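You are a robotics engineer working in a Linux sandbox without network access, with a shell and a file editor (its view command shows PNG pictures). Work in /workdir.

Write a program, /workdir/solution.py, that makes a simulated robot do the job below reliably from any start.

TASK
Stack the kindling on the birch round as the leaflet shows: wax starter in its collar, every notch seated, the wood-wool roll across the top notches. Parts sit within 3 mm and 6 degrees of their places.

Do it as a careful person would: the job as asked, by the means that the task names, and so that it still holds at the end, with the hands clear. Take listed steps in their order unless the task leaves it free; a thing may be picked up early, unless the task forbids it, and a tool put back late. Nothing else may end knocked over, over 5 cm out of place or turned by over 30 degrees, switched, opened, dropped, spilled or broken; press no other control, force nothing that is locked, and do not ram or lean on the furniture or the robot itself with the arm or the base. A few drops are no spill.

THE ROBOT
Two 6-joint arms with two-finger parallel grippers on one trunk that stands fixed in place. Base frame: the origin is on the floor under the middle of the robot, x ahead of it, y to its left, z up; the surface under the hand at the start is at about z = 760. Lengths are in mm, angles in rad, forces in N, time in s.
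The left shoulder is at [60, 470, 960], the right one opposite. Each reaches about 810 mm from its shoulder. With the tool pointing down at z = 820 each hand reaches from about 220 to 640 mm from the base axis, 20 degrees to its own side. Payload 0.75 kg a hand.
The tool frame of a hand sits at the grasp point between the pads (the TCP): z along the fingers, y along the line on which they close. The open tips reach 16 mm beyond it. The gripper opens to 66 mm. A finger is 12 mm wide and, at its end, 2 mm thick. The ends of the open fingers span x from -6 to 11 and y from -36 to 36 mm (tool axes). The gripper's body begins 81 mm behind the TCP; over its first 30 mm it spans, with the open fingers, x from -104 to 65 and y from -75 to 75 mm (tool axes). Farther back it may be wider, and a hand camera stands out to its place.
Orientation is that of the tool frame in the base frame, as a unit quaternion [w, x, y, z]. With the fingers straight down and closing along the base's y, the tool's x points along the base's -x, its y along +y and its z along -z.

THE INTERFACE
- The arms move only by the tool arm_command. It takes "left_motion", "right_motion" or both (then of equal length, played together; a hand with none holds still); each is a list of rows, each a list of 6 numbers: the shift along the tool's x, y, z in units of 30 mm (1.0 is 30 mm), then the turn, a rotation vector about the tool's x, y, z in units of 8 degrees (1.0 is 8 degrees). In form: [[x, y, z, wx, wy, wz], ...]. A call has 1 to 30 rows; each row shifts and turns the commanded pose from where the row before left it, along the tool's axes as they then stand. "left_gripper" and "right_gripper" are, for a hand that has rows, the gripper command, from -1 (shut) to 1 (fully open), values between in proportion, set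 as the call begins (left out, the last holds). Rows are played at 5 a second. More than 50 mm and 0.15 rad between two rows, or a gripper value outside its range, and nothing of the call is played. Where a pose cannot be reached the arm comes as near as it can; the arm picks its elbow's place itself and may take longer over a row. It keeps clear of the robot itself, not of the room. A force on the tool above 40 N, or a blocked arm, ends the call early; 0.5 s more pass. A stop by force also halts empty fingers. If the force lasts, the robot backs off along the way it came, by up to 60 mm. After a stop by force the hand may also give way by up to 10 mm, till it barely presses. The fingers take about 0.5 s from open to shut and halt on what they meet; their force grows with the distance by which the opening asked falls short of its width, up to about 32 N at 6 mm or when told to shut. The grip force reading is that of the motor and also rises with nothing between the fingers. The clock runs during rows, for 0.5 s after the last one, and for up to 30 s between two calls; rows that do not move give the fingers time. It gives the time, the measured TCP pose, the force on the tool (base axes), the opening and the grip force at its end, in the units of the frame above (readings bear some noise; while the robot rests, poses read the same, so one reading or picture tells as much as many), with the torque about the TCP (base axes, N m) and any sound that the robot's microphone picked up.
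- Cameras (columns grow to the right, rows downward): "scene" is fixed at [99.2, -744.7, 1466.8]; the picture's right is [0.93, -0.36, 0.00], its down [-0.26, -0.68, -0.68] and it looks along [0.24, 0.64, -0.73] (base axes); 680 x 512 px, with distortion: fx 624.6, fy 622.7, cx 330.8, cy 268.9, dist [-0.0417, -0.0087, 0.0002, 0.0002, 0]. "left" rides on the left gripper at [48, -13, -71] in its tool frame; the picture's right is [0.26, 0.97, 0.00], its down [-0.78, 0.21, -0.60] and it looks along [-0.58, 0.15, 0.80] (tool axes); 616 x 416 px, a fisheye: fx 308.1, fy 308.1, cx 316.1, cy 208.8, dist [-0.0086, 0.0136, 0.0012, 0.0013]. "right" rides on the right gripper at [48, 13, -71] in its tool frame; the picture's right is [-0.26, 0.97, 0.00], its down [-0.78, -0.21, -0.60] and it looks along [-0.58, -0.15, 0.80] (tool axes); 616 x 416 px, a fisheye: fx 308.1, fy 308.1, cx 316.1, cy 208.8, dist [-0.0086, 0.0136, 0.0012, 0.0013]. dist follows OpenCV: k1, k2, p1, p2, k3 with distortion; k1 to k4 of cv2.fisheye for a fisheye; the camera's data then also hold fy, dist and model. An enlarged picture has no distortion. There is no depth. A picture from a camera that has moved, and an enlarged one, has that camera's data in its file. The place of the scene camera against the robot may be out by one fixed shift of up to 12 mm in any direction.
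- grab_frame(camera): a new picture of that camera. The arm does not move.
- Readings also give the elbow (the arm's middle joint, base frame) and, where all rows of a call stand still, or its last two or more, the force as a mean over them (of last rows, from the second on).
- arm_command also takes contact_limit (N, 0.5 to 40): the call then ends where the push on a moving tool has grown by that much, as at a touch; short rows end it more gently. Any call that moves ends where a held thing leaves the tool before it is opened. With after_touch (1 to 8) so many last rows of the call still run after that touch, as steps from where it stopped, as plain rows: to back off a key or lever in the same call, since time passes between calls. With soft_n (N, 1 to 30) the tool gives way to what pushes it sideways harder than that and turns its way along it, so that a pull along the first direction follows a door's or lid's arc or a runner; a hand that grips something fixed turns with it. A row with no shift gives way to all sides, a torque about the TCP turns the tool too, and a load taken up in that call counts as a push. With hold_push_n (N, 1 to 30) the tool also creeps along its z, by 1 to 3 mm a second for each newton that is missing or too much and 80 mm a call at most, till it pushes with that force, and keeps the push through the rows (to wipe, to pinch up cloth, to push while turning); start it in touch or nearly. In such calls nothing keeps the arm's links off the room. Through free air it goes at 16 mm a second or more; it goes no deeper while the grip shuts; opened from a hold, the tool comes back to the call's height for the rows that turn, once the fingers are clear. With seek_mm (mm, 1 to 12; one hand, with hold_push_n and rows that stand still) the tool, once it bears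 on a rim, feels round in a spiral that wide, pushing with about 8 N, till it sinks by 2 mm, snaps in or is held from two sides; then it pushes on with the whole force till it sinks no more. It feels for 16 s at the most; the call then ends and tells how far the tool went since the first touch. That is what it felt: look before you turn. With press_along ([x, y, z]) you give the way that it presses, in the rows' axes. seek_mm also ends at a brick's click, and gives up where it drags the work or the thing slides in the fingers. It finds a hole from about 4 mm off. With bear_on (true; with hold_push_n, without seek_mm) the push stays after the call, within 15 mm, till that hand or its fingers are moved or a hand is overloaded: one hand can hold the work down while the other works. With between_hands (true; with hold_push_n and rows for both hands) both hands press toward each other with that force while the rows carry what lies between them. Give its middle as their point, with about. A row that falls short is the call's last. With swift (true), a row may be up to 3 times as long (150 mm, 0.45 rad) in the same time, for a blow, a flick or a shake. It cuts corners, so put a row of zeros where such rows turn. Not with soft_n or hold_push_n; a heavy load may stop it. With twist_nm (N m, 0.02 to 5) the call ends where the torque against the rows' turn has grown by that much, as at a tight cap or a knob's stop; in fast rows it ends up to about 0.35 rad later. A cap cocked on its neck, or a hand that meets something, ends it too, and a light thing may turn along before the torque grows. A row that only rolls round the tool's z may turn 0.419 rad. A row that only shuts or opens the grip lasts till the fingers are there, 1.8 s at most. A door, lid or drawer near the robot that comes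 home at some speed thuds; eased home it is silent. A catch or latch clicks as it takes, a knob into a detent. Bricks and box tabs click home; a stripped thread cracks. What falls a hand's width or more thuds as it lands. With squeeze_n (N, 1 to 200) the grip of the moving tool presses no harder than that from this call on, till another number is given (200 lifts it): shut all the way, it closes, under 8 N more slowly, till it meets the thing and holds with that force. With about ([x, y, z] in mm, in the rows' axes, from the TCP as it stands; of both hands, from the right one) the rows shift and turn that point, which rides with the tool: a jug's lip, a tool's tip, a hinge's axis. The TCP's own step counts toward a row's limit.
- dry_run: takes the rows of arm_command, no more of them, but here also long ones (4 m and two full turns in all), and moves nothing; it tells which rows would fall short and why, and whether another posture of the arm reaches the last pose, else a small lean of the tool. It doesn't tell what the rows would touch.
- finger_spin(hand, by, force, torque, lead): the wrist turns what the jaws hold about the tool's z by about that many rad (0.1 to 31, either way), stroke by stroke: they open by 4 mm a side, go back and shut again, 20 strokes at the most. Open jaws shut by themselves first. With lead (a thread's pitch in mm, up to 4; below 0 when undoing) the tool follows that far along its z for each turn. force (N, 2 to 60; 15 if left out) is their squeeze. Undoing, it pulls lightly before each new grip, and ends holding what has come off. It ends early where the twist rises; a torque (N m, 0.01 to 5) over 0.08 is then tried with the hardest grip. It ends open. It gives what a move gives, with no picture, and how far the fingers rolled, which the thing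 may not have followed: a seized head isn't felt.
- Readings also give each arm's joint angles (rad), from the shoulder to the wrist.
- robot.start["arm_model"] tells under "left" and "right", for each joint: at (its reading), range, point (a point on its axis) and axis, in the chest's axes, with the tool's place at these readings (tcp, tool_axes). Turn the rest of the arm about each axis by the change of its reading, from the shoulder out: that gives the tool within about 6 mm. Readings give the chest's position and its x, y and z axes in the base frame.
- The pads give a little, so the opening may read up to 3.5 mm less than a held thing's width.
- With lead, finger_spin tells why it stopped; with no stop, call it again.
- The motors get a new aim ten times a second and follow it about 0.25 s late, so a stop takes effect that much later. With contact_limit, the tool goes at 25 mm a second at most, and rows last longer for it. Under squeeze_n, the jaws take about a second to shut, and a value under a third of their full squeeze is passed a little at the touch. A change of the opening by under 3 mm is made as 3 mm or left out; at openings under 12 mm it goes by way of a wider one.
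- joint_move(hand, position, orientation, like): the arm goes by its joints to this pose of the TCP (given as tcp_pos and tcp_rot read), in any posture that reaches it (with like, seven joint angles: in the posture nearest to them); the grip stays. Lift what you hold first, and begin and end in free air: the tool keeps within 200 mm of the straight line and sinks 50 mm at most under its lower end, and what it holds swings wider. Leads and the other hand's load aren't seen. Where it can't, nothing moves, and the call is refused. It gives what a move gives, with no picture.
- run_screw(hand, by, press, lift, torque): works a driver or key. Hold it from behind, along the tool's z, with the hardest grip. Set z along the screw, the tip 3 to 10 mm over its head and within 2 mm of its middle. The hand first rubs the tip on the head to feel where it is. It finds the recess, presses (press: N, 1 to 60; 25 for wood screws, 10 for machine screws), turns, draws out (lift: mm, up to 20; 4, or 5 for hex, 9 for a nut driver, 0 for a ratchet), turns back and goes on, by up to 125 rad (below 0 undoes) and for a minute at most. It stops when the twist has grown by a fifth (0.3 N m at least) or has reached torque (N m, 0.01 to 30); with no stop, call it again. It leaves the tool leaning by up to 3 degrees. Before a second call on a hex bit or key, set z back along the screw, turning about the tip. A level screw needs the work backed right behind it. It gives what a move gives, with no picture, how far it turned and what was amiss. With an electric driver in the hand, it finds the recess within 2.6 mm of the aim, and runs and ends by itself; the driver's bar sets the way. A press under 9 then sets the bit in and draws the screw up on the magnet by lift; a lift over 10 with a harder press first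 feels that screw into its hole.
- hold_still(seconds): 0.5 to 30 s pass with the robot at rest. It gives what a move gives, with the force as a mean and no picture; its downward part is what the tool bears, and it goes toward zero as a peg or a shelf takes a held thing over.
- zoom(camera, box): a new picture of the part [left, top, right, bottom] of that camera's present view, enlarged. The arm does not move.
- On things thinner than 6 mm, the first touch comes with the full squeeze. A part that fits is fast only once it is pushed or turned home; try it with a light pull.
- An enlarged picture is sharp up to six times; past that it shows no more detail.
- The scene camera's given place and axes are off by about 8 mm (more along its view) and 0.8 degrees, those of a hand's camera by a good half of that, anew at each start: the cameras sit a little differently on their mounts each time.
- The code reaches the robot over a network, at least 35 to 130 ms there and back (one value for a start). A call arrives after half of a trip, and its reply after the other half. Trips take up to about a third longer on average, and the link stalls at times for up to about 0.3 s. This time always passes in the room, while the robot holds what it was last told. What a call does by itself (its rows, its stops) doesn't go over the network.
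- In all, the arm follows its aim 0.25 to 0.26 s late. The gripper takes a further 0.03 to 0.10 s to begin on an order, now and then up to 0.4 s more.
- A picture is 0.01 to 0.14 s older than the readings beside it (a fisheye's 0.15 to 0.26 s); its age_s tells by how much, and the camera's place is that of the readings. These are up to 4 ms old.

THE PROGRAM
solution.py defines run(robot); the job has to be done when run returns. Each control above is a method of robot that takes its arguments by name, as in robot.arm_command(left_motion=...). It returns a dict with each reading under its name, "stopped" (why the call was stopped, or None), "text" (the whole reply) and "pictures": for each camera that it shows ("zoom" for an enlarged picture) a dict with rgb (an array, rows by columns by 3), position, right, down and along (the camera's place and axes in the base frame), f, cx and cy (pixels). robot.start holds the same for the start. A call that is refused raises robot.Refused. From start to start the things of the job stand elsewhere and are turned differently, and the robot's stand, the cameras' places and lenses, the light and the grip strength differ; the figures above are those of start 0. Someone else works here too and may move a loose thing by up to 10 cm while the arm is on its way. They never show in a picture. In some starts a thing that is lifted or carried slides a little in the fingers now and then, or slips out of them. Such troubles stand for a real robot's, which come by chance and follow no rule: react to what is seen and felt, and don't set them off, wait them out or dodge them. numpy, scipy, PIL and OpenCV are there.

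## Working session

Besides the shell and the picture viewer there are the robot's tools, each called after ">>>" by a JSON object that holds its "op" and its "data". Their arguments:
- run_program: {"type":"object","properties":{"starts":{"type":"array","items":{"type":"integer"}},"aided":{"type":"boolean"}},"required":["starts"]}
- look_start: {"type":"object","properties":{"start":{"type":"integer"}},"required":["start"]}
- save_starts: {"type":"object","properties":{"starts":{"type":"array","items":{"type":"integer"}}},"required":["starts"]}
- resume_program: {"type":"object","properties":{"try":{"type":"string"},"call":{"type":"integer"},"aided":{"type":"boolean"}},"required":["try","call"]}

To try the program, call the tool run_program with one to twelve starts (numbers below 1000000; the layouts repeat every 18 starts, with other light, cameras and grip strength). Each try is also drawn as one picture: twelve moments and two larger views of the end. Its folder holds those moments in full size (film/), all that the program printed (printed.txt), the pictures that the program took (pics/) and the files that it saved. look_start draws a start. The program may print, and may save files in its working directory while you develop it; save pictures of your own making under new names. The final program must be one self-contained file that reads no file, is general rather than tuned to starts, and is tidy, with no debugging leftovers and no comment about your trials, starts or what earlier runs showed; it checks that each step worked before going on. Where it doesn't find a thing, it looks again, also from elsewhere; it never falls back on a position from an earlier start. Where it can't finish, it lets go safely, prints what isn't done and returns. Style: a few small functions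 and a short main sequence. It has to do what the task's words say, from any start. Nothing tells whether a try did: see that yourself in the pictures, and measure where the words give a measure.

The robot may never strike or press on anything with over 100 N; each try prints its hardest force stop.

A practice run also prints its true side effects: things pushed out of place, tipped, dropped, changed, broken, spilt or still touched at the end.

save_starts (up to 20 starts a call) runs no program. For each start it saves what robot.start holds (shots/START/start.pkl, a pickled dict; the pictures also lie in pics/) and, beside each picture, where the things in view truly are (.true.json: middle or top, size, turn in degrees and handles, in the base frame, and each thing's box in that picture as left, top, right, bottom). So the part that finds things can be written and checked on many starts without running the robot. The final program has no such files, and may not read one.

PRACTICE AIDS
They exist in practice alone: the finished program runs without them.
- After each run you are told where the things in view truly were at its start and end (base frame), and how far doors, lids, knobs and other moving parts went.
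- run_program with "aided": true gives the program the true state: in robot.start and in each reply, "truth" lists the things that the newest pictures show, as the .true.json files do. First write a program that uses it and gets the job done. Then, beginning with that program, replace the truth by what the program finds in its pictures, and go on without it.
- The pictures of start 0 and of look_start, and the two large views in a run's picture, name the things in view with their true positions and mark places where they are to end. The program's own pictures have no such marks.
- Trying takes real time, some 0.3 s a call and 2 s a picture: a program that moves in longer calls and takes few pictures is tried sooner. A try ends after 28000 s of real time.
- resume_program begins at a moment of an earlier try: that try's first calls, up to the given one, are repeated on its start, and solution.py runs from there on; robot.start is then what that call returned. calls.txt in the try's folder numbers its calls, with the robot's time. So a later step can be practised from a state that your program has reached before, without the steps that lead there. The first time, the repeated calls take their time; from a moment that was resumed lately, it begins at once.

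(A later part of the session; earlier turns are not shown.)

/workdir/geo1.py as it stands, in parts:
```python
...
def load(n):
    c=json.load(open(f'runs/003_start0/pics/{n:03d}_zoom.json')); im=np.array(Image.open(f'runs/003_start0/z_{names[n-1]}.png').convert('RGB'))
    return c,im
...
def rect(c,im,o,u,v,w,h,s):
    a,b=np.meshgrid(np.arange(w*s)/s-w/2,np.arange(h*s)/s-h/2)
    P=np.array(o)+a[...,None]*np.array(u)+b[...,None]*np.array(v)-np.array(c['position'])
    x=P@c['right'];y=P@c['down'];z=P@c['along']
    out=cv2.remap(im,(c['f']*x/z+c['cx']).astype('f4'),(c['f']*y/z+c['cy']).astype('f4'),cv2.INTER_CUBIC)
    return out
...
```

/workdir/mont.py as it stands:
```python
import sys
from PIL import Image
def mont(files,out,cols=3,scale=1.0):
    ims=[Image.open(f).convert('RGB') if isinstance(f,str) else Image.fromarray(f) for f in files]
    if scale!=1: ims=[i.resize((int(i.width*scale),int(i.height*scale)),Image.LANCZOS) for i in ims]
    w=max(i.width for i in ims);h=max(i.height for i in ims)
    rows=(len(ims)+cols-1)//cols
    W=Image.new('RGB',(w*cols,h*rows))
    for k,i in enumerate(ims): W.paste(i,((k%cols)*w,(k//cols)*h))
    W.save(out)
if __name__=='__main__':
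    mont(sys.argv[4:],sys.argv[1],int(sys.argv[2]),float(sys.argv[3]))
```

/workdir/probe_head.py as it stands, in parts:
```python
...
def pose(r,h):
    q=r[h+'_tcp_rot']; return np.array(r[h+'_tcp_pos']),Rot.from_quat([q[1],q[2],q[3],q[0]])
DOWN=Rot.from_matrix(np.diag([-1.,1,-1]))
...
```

View /workdir/pics/m1.png

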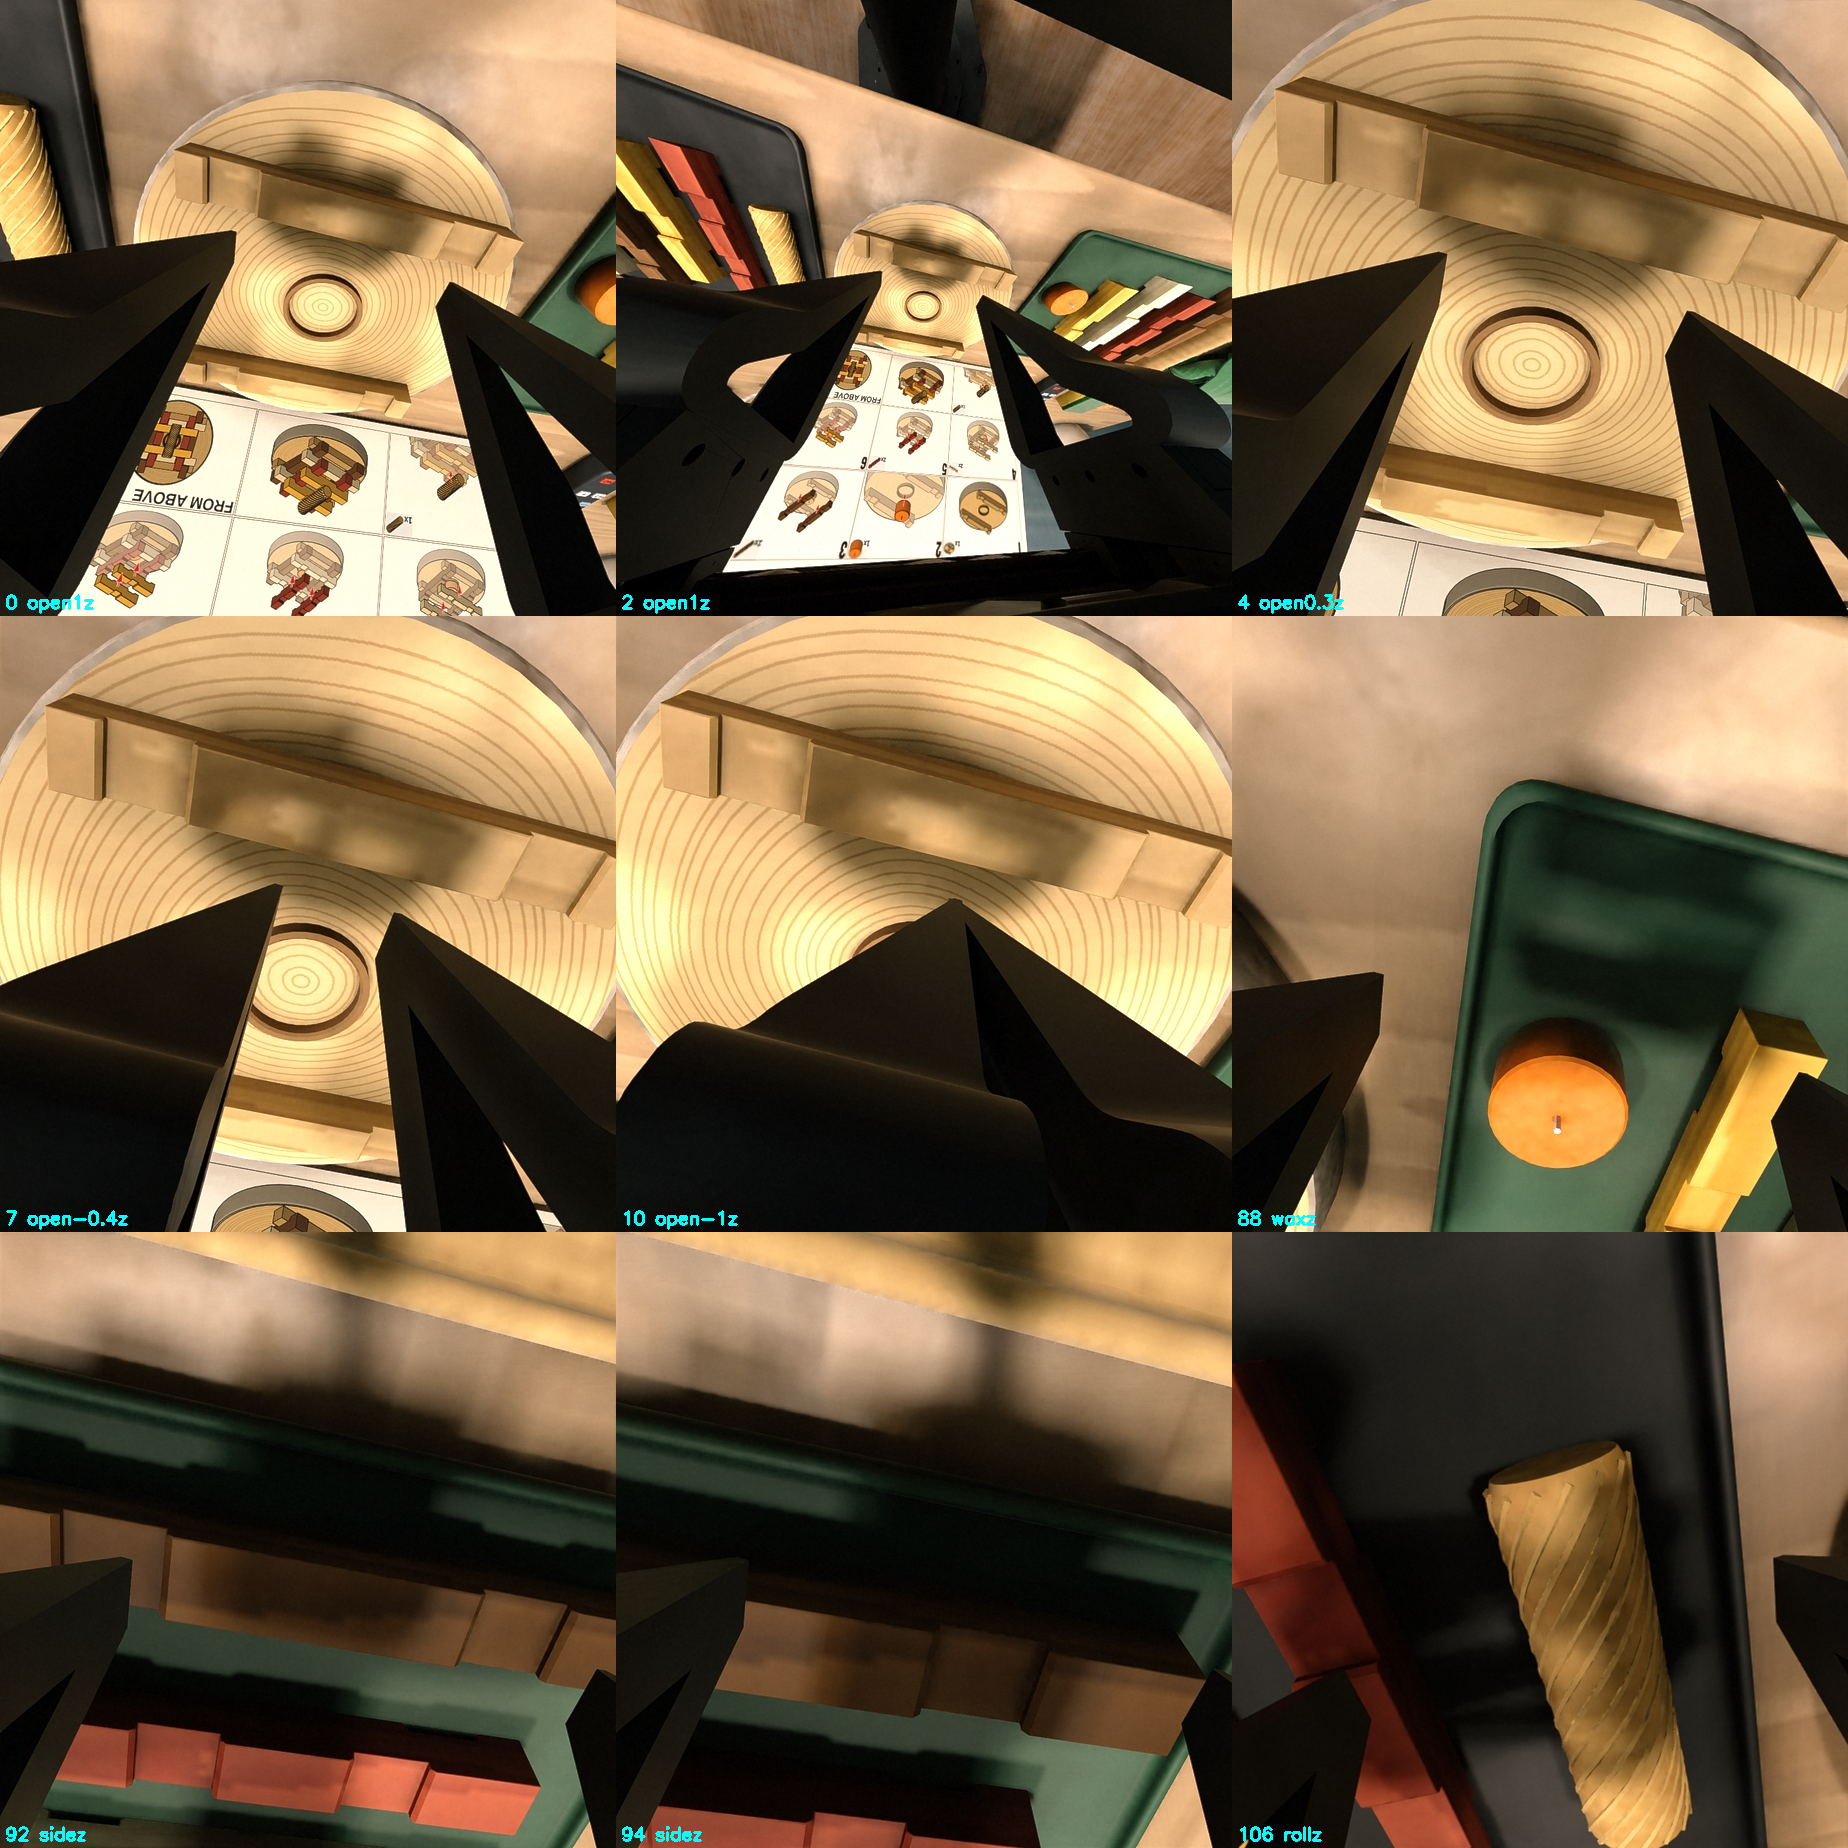

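```bash
cd /workdir; cat > vis.py <<'E'
import cv2
import numpy as np
from scipy.spatial import ConvexHull, cKDTree
from scipy.spatial.transform import Rotation

def frame(shift=(0, 0, 0), turn=(0, 0, 0)):
    T = np.eye(4)
    T[:3, :3], T[:3, 3] = Rotation.from_rotvec(turn).as_matrix(), shift
    return T
def twist(T):
    return np.r_[T[:3, 3], Rotation.from_matrix(T[:3, :3]).as_rotvec()]
inv = np.linalg.inv
def put(T, points):
    return points @ T[:3, :3].T + T[:3, 3]
def unit(v):
    return v / np.maximum(np.linalg.norm(v, axis=-1, keepdims=True), 1e-9)
def adjoint(T):
    R, A = T[:3, :3], np.zeros((6, 6))
    A[:3, :3] = A[3:, 3:] = R
    A[:3, 3:] = np.cross(T[:3, 3], R.T).T
    return A
def spread(shift, turn):
    return np.diag(np.r_[np.broadcast_to(shift, 3), np.radians(np.broadcast_to(turn, 3))] ** 2)

RIDGE, CREASE, SMOOTH = 0, 1, 2
class Shape:
    def __init__(self, edges=np.zeros((0, 4, 3)), kinds=np.zeros(0, int), solids=()):
        self.edges, self.kinds, self.solids = edges, kinds, list(solids)
    def __add__(self, other):
        return Shape(np.r_[self.edges, other.edges], np.r_[self.kinds, other.kinds], self.solids + other.solids)
    def at(self, T):
        edges = self.edges @ T[:3, :3].T
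        edges[:, 0] += T[:3, 3]
        return Shape(edges, self.kinds, [s @ inv(T) for s in self.solids])

def line(a, b, n1, n2, kind=RIDGE):
    a, b = np.array(a, float), np.array(b, float)
    n = int(np.linalg.norm(b - a) / 1.0) + 1
    edges = np.array([[a, unit(b - a), n1, n2]] * n, float)
    edges[:, 0] += np.outer((np.arange(n) + 0.5) / n, b - a)
    return Shape(edges, np.full(n, kind))
def solid(corners):
    return Shape(solids=[np.unique(ConvexHull(corners).equations.round(4), axis=0)])
def box(xs, ys, zs):
    return solid([(x, y, z) for x in xs for y in ys for z in zs])
def prism(profile, half, smooth=False):
    P = np.array([(x, 0, z) for x, z in profile], float)
    side, shape = np.array([0, 1., 0]), Shape()
    normals = unit(np.cross(side, np.roll(P, -1, 0) - P))
    for i, a in enumerate(P):
        b, n, m = P[(i + 1) % len(P)], normals[i], normals[i - 1]
        kind = SMOOTH if smooth else RIDGE if np.cross(m, n)[1] > 0 else CREASE
        shape += line(a - half * side, a + half * side, m, n, kind)
        for s in (side, -side):
            shape += line(a + half * s, b + half * s, n, s)
    return shape
G=dict(notch=10.7,chamfer=1.5,depth=4.,half=10.,h=11.,rail=82.,rx=65.,ry=56.,rim=111.,ci=22.,co=25.,ch=6.,top=26.,wax=20.,waxh=24.,bark=114.)
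def face(half, notches):
    n,c,d,h=G['notch'],G['chamfer'],G['depth'],G['h']
    cut = [(-n-c, h), (-n, h-c), (-n, h-d), (n, h-d), (n, h-c), (n+c, h)]
    return [(-half, h)] + [(x + u, z) for x in notches for u, z in cut] + [(half, h)]
def stick(half, above, below):
    top, bottom = face(half, above), face(half, below)
    shape = prism(top + [(-x, -z) for x, z in bottom], G['half']) + box((-half + .3, half - .3), (-9.7, 9.7), (-6.5, 6.5))
    for s, profile in ((1, top), (-1, bottom)):
        for (a, _), (b, _) in zip(profile[::6], profile[1::6]):
            shape += box((a + .3, b - .3), (-9.7, 9.7), (0, 10.7 * s))
    return shape
def circle(radius, n=48):
    return [(radius * np.cos(a), -radius * np.sin(a)) for a in np.arange(n) * 2 * np.pi / n]
UPRIGHT = frame(turn=(np.pi / 2, 0, 0))
def ring(radius, z, outward, kind=RIDGE):
    a = np.arange(0, 2 * np.pi, 1 / radius)
    r = np.c_[np.cos(a), np.sin(a), 0 * a]
    up = np.tile([0, 0, 1.], (len(a), 1))
    return Shape(np.stack([radius * r + z * up, np.cross(up, r), up, outward * r], 1), np.full(len(a), kind))
def birch_round():
    s = ring(G['rim'], 0, 1) + ring(G['ci'], G['ch'], -1) + ring(G['co'], G['ch'], 1) + ring(G['ci'], 0, -1, CREASE) + ring(G['co'], 0, 1, CREASE)
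    for x in (-G['rx'], G['rx']):
        s += stick(G['rail'], (-G['ry'], G['ry']), ()).at(frame((x, 0, 11), (0, 0, np.pi / 2)))
    return s
def sticks():
    return {'oak': stick(91, (-47, 47), (-65, 65)), 'birch': stick(82, (-38, 38), (-56, 56)),
            'cherry': stick(73, (-29, 29), (-47, 47)), 'pine': stick(64, (0,), (-38, 38))}

class View:
    BINS = 12
    def __init__(self, picture):
        self.rgb = picture['rgb'].astype(np.float32)
        self.f, self.centre = picture['f'], np.array([picture['cx'], picture['cy']])
        self.size = np.array(self.rgb.shape[1::-1])
        self.soft = cv2.GaussianBlur(self.rgb, (0, 0), 0.7)
        self.hidden = Shape()
        self._near = None
    def project(self, points):
        return self.f * points[..., :2] / np.maximum(points[..., 2:], 1) + self.centre
    def sample(self, pixels, image=None):
        flat = pixels.reshape(len(pixels), -1, 2).astype(np.float32)
        image = self.soft if image is None else image
        return cv2.remap(image, flat, None, cv2.INTER_LINEAR, borderMode=cv2.BORDER_REPLICATE).reshape(pixels.shape[:-1] + image.shape[2:])
    def nearness(self):
        if self._near is None:
            tone = np.log(self.soft + 20)
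            gx, gy = cv2.Sobel(tone, -1, 1, 0) / 8, cv2.Sobel(tone, -1, 0, 1) / 8
            best = np.argmax(gx * gx + gy * gy, 2)[..., None]
            gx, gy = (np.take_along_axis(g, best, 2)[..., 0] for g in (gx, gy))
            edge = cv2.Canny((gx * 2e4).astype(np.int16), (gy * 2e4).astype(np.int16), 300, 600, L2gradient=True) > 0
            way = np.arctan2(gy, gx) * self.BINS / np.pi
            self._near = np.array([cv2.distanceTransform(
                (~(edge & (np.abs((way - k + self.BINS / 2) % self.BINS - self.BINS / 2) < 1))).astype(np.uint8), cv2.DIST_L2, 3)
                for k in range(self.BINS)])
        return self._near

def blocked(points, solids):
    """Which points (camera frame) lie behind one of the convex solids."""
    out = np.zeros(len(points), bool)
    for planes in solids:
        rate = points @ planes[:, :3].T
        t = -planes[:, 3] / np.where(np.abs(rate) < 1e-9, 1e-9, rate)
        out |= np.where(rate < 0, t, 0).max(1) < np.where(rate >= 0, t, 1).min(1).clip(max=1)
    return out

def outline(view, shape, T, gap=5, others=Shape()):
    seen = shape.at(T)
    P, D, N1, N2 = seen.edges.transpose(1, 0, 2)
    fronts = ((N1 * P).sum(1) < 0).astype(int) + ((N2 * P).sum(1) < 0)
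    px = view.project(P)
    step = view.project(P + D) - px
    length = np.linalg.norm(step, axis=1)
    keep = np.choose(shape.kinds, [fronts > 0, fronts == 2, fronts == 1]) & (P[:, 2] > 20) & (length > 0.25)
    keep &= (px > 6).all(1) & (px < view.size - 7).all(1)
    i = np.flatnonzero(keep)
    i = i[np.diff(np.cumsum(length[i]) // gap, prepend=-1) > 0]
    i = i[~blocked(P[i], seen.solids + view.hidden.solids + others.at(T).solids)]
    return shape.edges[i, 0], unit(step[i]), fronts[i] == 1, i

def search(view, points, along, T, prior, cov, rng, n=1200):
    near = view.nearness()
    pick = rng.permutation(len(points))[:220]
    points, along = points[pick], along[pick]
    way = np.round(np.arctan2(along[:, 0], -along[:, 1]) * view.BINS / np.pi).astype(int) % view.BINS
    root = np.linalg.cholesky(cov)
    def rate(z, sigma):
        d = z @ root.T
        R = T[:3, :3] @ Rotation.from_rotvec(d[:, 3:]).as_matrix()
        P = points.astype('f4') @ R.transpose(0, 2, 1).astype('f4') + put(T, d[:, :3])[:, None].astype('f4')
        px = np.clip(view.project(P) + 0.5, 0, view.size - 1).astype(int)
        return (1 / (1 + (near[way, px[..., 1], px[..., 0]] / sigma) ** 2)).mean(1) - 0.002 * (z * z).sum(1)
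    J = jacobian(view, points, along, T) @ root
    w, V = np.linalg.eigh(J.T @ J / len(J))
    z = rng.normal(size=(4 * n, 6)) * 1.2
    for sigma, keep in ((5, 120), (4, 100), (3, 60), (2.5, 40), (2, 25), (1.5, 12)):
        z = z[np.argsort(-rate(z, sigma))[:keep]]
        jitter = (rng.normal(size=(n, 6)) / np.sqrt(w / (0.45 * sigma) ** 2 + 4)) @ V.T
        z = np.r_[z, z[np.arange(n) % keep] + jitter]
    d = root @ z[np.argmax(rate(z, 1.5))]
    return T @ frame(d[:3], d[3:])

def jacobian(view, points, along, T):
    P = put(T, points)
    normal = np.c_[-along[:, 1], along[:, 0]]
    g = np.c_[normal, -(normal * P[:, :2]).sum(1) / P[:, 2]] * (view.f / P[:, 2:]) @ T[:3, :3]
    return np.c_[g, np.cross(points, g)]

def measure(view, px, along, reach):
    normal = np.c_[-along[:, 1], along[:, 0]]
    d = np.arange(-6, 6.1, 0.5)
    grid = px[:, None, None] + d[:, None, None] * normal[:, None, None] + np.arange(-3, 3.1, 1.5)[:, None] * along[:, None, None]
    strip = view.sample(grid).mean(2)
    slope = np.linalg.norm(strip[:, 2:] - strip[:, :-2], axis=2)
    level = np.linalg.norm(strip[:, 2:] + strip[:, :-2], axis=2) / 2 + 30
    a, b, c = slope[:, :-2], slope[:, 1:-1], slope[:, 2:]
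    offset = d[2:-2] + 0.25 * (a - c) / np.minimum(a - 2 * b + c, -1e-6)
    strength = np.where((b >= a) & (b > c), b / level[:, 1:-1], 0)
    best = np.argmax(strength / (strength + 0.08) * np.exp(-0.5 * (offset / reach) ** 2), 1)
    rows = np.arange(len(px))
    return offset[rows, best].clip(-6, 6), strength[rows, best]

def refine(view, shape, T, prior, cov, others=Shape(), reaches=(2.5, 2, 1.5, 1.2, 1, 1)):
    info = inv(cov)
    for k, reach in enumerate(reaches):
        if k % 3 == 0:
            points, along, rim, idx = outline(view, shape, T, others=others)
            if len(points) < 12: return T, cov, 0, None
            px = view.project(put(T, points))
            crowd = np.zeros(len(px), bool)
            for i, j in cKDTree(px).query_pairs(4):
                step = px[j] - px[i]
                if abs(along[i] @ along[j]) > 0.95 and 0.4 < abs(step @ [-along[i, 1], along[i, 0]]) < 2.5:
                    crowd[i] |= not rim[i]; crowd[j] |= not rim[j]
            points, along, idx = points[~crowd], along[~crowd], idx[~crowd]
        px = view.project(put(T, points))
        r, strength = measure(view, px, along, reach)
        J = jacobian(view, points, along, T)
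        d = np.zeros(6); off = twist(inv(prior) @ T)
        for _ in range(3):
            w = strength ** 2 / (strength ** 2 + 0.02 ** 2) / (1 + ((r - J @ d) / (0.5 * reach)) ** 2)
            H = J.T @ (w[:, None] * J) * 0.5 + info
            d = np.linalg.solve(H, 0.5 * J.T @ (w * r) - info @ off)
        T = T @ frame(d[:3], d[3:])
    r = r - J @ d
    hit = (strength > 0.012) & (np.abs(r) < 0.9)
    return T, inv(H), hit.mean(), dict(px=px, hit=hit, r=r, w=w, idx=idx, J=J, along=along, points=points)

def fit(view, shape, prior, cov, others=Shape(), seed=0):
    rng = np.random.default_rng(seed)
    T = prior
    points, along, _, _ = outline(view, shape, T, others=others)
    if len(points) < 12: return T, cov, 0, None
    T = search(view, points, along, T, prior, cov, rng)
    return refine(view, shape, T, prior, cov, others)

def cam_pose(p):
    T = np.eye(4); T[:3, :3] = Rotation.from_matrix(np.array([p['right'], p['down'], p['along']]).T).as_matrix(); T[:3, 3] = p['position']; return T
def tool_pose(r, h):
    q = r[h + '_tcp_rot']; return frame(r[h + '_tcp_pos'], Rotation.from_quat([*q[1:], q[0]]).as_rotvec())
def draw(view, info, scale=1):
    im = cv2.resize(view.rgb.astype(np.uint8), None, fx=scale, fy=scale, interpolation=cv2.INTER_CUBIC)
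    if info:
        for p, h in zip(info['px'], info['hit']):
            cv2.circle(im, tuple(int(v) for v in ((p + .5) * scale - .5) * 16), 14, (0, 90, 255) if h else (255, 0, 255), -1, cv2.LINE_AA, 4)
    return im
E
cat > t1.py <<'E'
import pickle,time
from vis import *
from mont import mont
np.set_printoptions(precision=2,suppress=True,linewidth=200)
R=birch_round()
ims=[]
for f,c,yaw in (('runs/006_start4/log.pkl',(388,121,786),-1),('runs/006_start0/log.pkl',(388,-73,786),-4)):
    L=pickle.load(open(f,'rb'))
    W=frame(c,(0,0,np.radians(yaw)))
    for i in [0,4,68,70,73,74,77,78]:
        tag,h,rd,r=L[i];p=r['pictures']['zoom'];t=time.time()
        v=View(p);C=cam_pose(p);tool=tool_pose(rd,h)
        A=adjoint(inv(W)@tool@frame((0,0,-100)))
        T,cov,q,info=fit(v,R,inv(C)@W,A@spread(6,3)@A.T)
        Ct=W@inv(T); E=Ct@inv(C)@tool
        print(i,tag,'q %.2f'%q,'dpos',E[:3,3]-tool[:3,3],'drot',np.degrees(twist(E@inv(tool))[3:]),'sd',np.sqrt(np.diag(cov))*[1,1,1,57,57,57],'%.2f'%(time.time()-t))
        ims.append(draw(v,info))
mont([ims[i] for i in (0,1,3,5,9,12)],'pics/m1.png',3)
E
python3 t1.py
```

```text
0 open1z q 0.63 dpos [ -3.47 -13.09  -6.19] drot [-1.68 -1.33 -1.95] sd [0.08 0.11 0.15 0.15 0.1  0.09] 0.28
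4 open0.3z q 0.52 dpos [ -2.06 -14.17   0.19] drot [-1.2   1.14 -1.83] sd [0.06 0.06 0.11 0.1  0.07 0.04] 0.24
68 turnz q 0.60 dpos [ -2.34 -11.33   7.33] drot [-2.18  3.9  -2.05] sd [0.06 0.12 0.17 0.17 0.12 0.07] 0.22
70 turnz q 0.59 dpos [-8.42 -6.82 -6.42] drot [-1.84 -2.62 -1.98] sd [0.07 0.07 0.13 0.11 0.15 0.08] 0.21
73 turnz q 0.62 dpos [-0.7  -8.45 -7.02] drot [-3.4  -2.64 -2.17] sd [0.07 0.09 0.15 0.14 0.13 0.09] 0.22
74 heightz q 0.61 dpos [ -0.58 -13.39 -10.62] drot [-1.84  2.01 -1.96] sd [0.04 0.08 0.09 0.1  0.07 0.06] 0.23
77 heightz q 0.74 dpos [-0.05 -7.55 -8.99] drot [-3.6  -0.32 -2.43] sd [0.1  0.19 0.36 0.34 0.2  0.13] 0.20
78 leanz q 0.63 dpos [ -6.98 -13.13  -0.69] drot [-2.41  0.72 -3.61] sd [0.16 0.13 0.21 0.18 0.12 0.13] 0.23
0 open1z q 0.64 dpos [ 2.97 -4.93  3.11] drot [-0.28  3.35 -3.76] sd [0.06 0.11 0.15 0.17 0.09 0.08] 0.23
4 open0.3z q 0.54 dpos [3.15 0.11 9.85] drot [-0.31  3.94 -3.82] sd [0.05 0.08 0.11 0.12 0.07 0.04] 0.24
68 turnz q 0.57 dpos [-0.4  -3.29  4.8 ] drot [-0.99  1.94 -3.92] sd [0.06 0.12 0.15 0.17 0.11 0.1 ] 0.21
70 turnz q 0.59 dpos [-4.54 -3.4   0.73] drot [ 0.5   1.23 -4.  ] sd [0.09 0.07 0.17 0.15 0.18 0.09] 0.21
73 turnz q 0.64 dpos [ 1.27 -1.59  1.22] drot [-2.67  0.7  -3.69] sd [0.07 0.07 0.16 0.16 0.15 0.09] 0.21
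74 heightz q 0.60 dpos [ 1.25 -2.73  5.39] drot [-1.36  1.94 -4.17] sd [0.05 0.09 0.1  0.12 0.07 0.06] 0.22
77 heightz q 0.75 dpos [ 4.6  -4.82  2.49] drot [-0.4  3.1 -3.7] sd [0.09 0.18 0.36 0.33 0.21 0.13] 0.20
78 leanz q 0.62 dpos [ 2.45 -5.55  0.83] drot [ 0.46  1.78 -4.13] sd [0.1  0.1  0.17 0.16 0.13 0.11] 0.20
```

View /workdir/pics/m1.png

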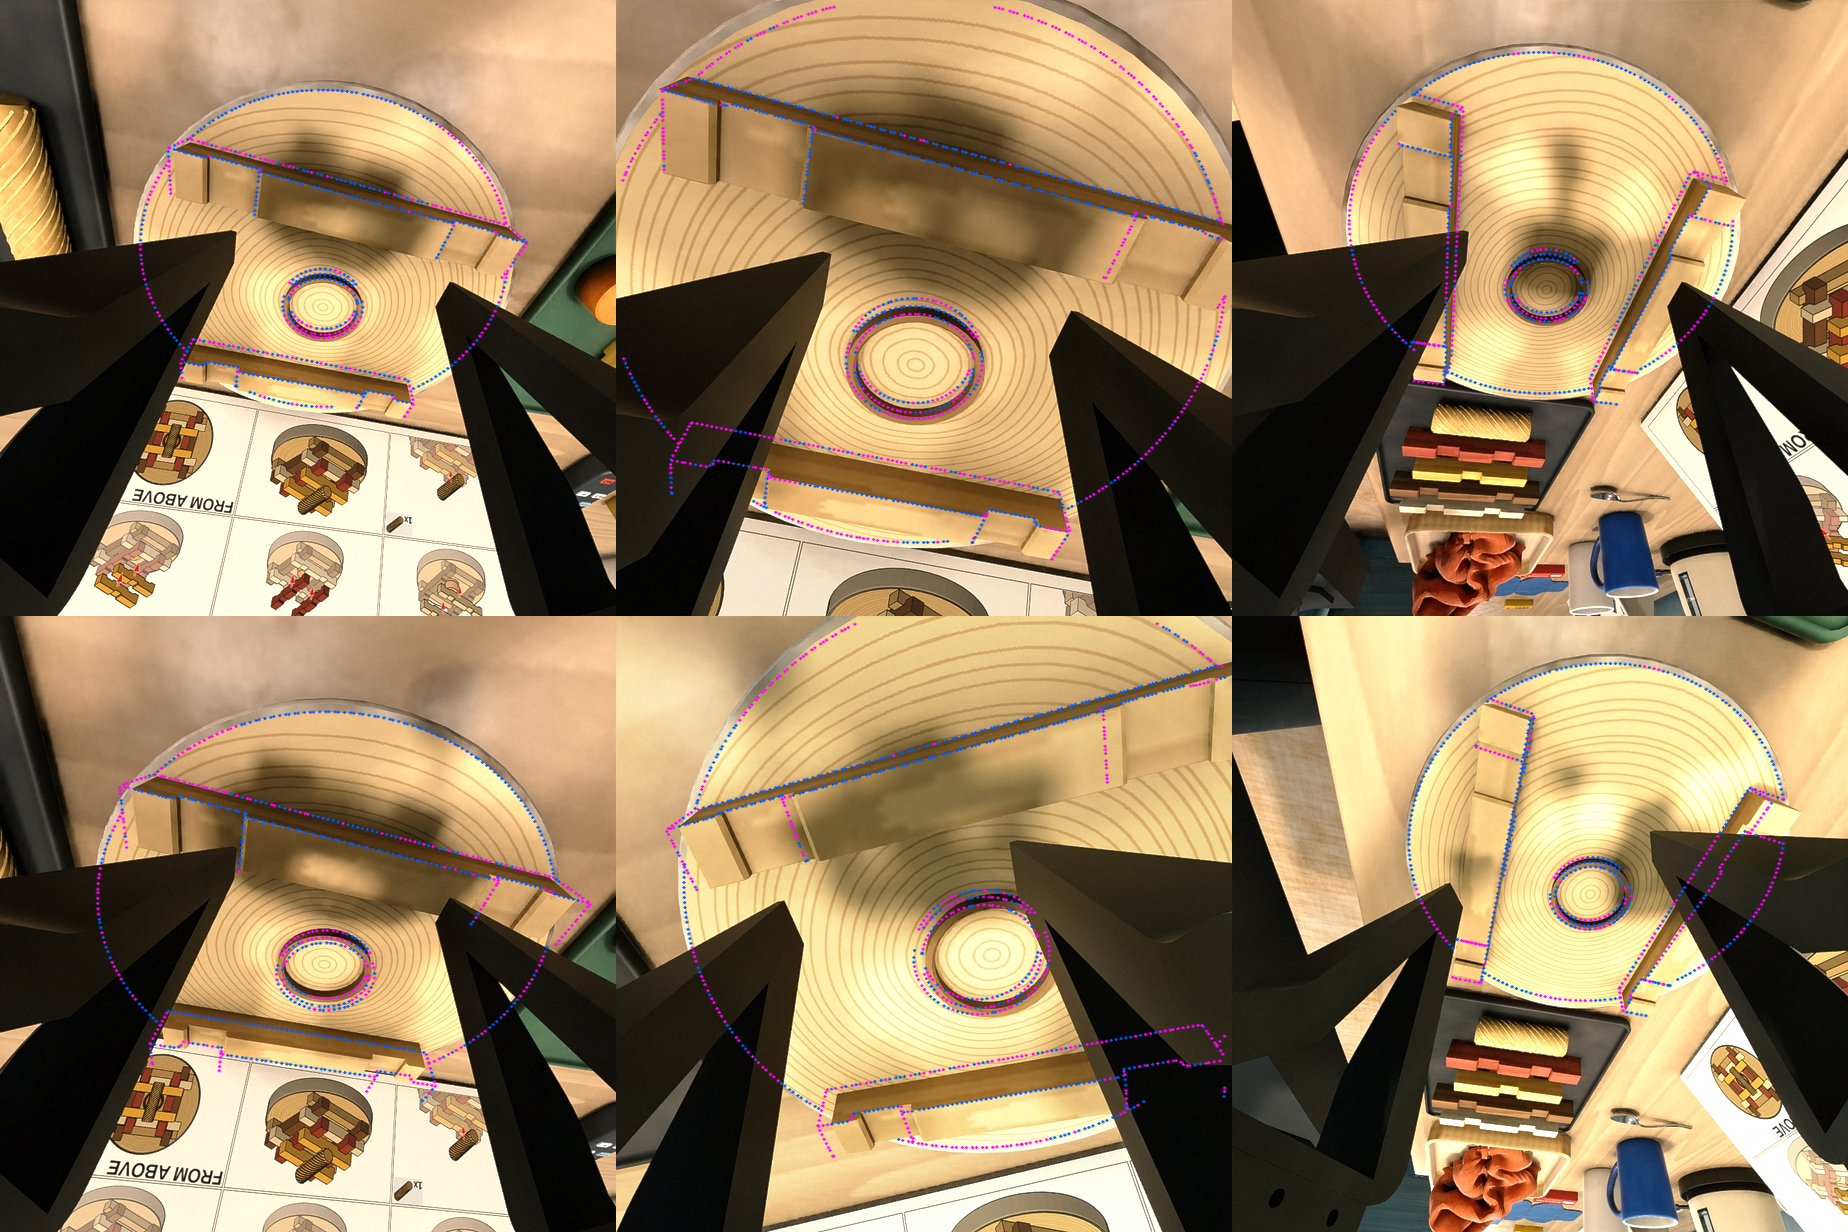

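```bash
cd /workdir; sed -i 's/normals = unit(np.cross(side, np.roll(P, -1, 0) - P))/normals = unit(np.cross(np.roll(P, -1, 0) - P, side))/' vis.py
cat > t2.py <<'E'
import pickle,time,vis
from vis import *
from mont import mont
np.set_printoptions(precision=2,suppress=True,linewidth=200)
# hand-picked corners, to get first dimensions
L=pickle.load(open('runs/006_start4/log.pkl','rb'))
im=L[7][3]['pictures']['zoom']['rgb']
a=cv2.resize(im[50:230,20:220],None,fx=4.5,fy=4.5,interpolation=cv2.INTER_CUBIC)
b=cv2.resize(im[280:460,220:420],None,fx=4.5,fy=4.5,interpolation=cv2.INTER_CUBIC)
G.update(rail=80,rim=111,ci=22,co=25,ch=6)
R=birch_round();W=frame((388,121,786),(0,0,np.radians(-1)));ims=[]
for i in [4,70]:
    tag,h,rd,r=L[i];p=r['pictures']['zoom']
    v=View(p);C=cam_pose(p);tool=tool_pose(rd,h)
    A=adjoint(inv(W)@tool@frame((0,0,-100)))
    T,cov,q,info=fit(v,R,inv(C)@W,A@spread(6,3)@A.T);print(q)
    ims.append(draw(v,info,1.45))
mont([a,b]+ims,'pics/m1.png',2)
E
python3 t2.py
```

```text
0.6640502354788069
0.6356877323420075
```

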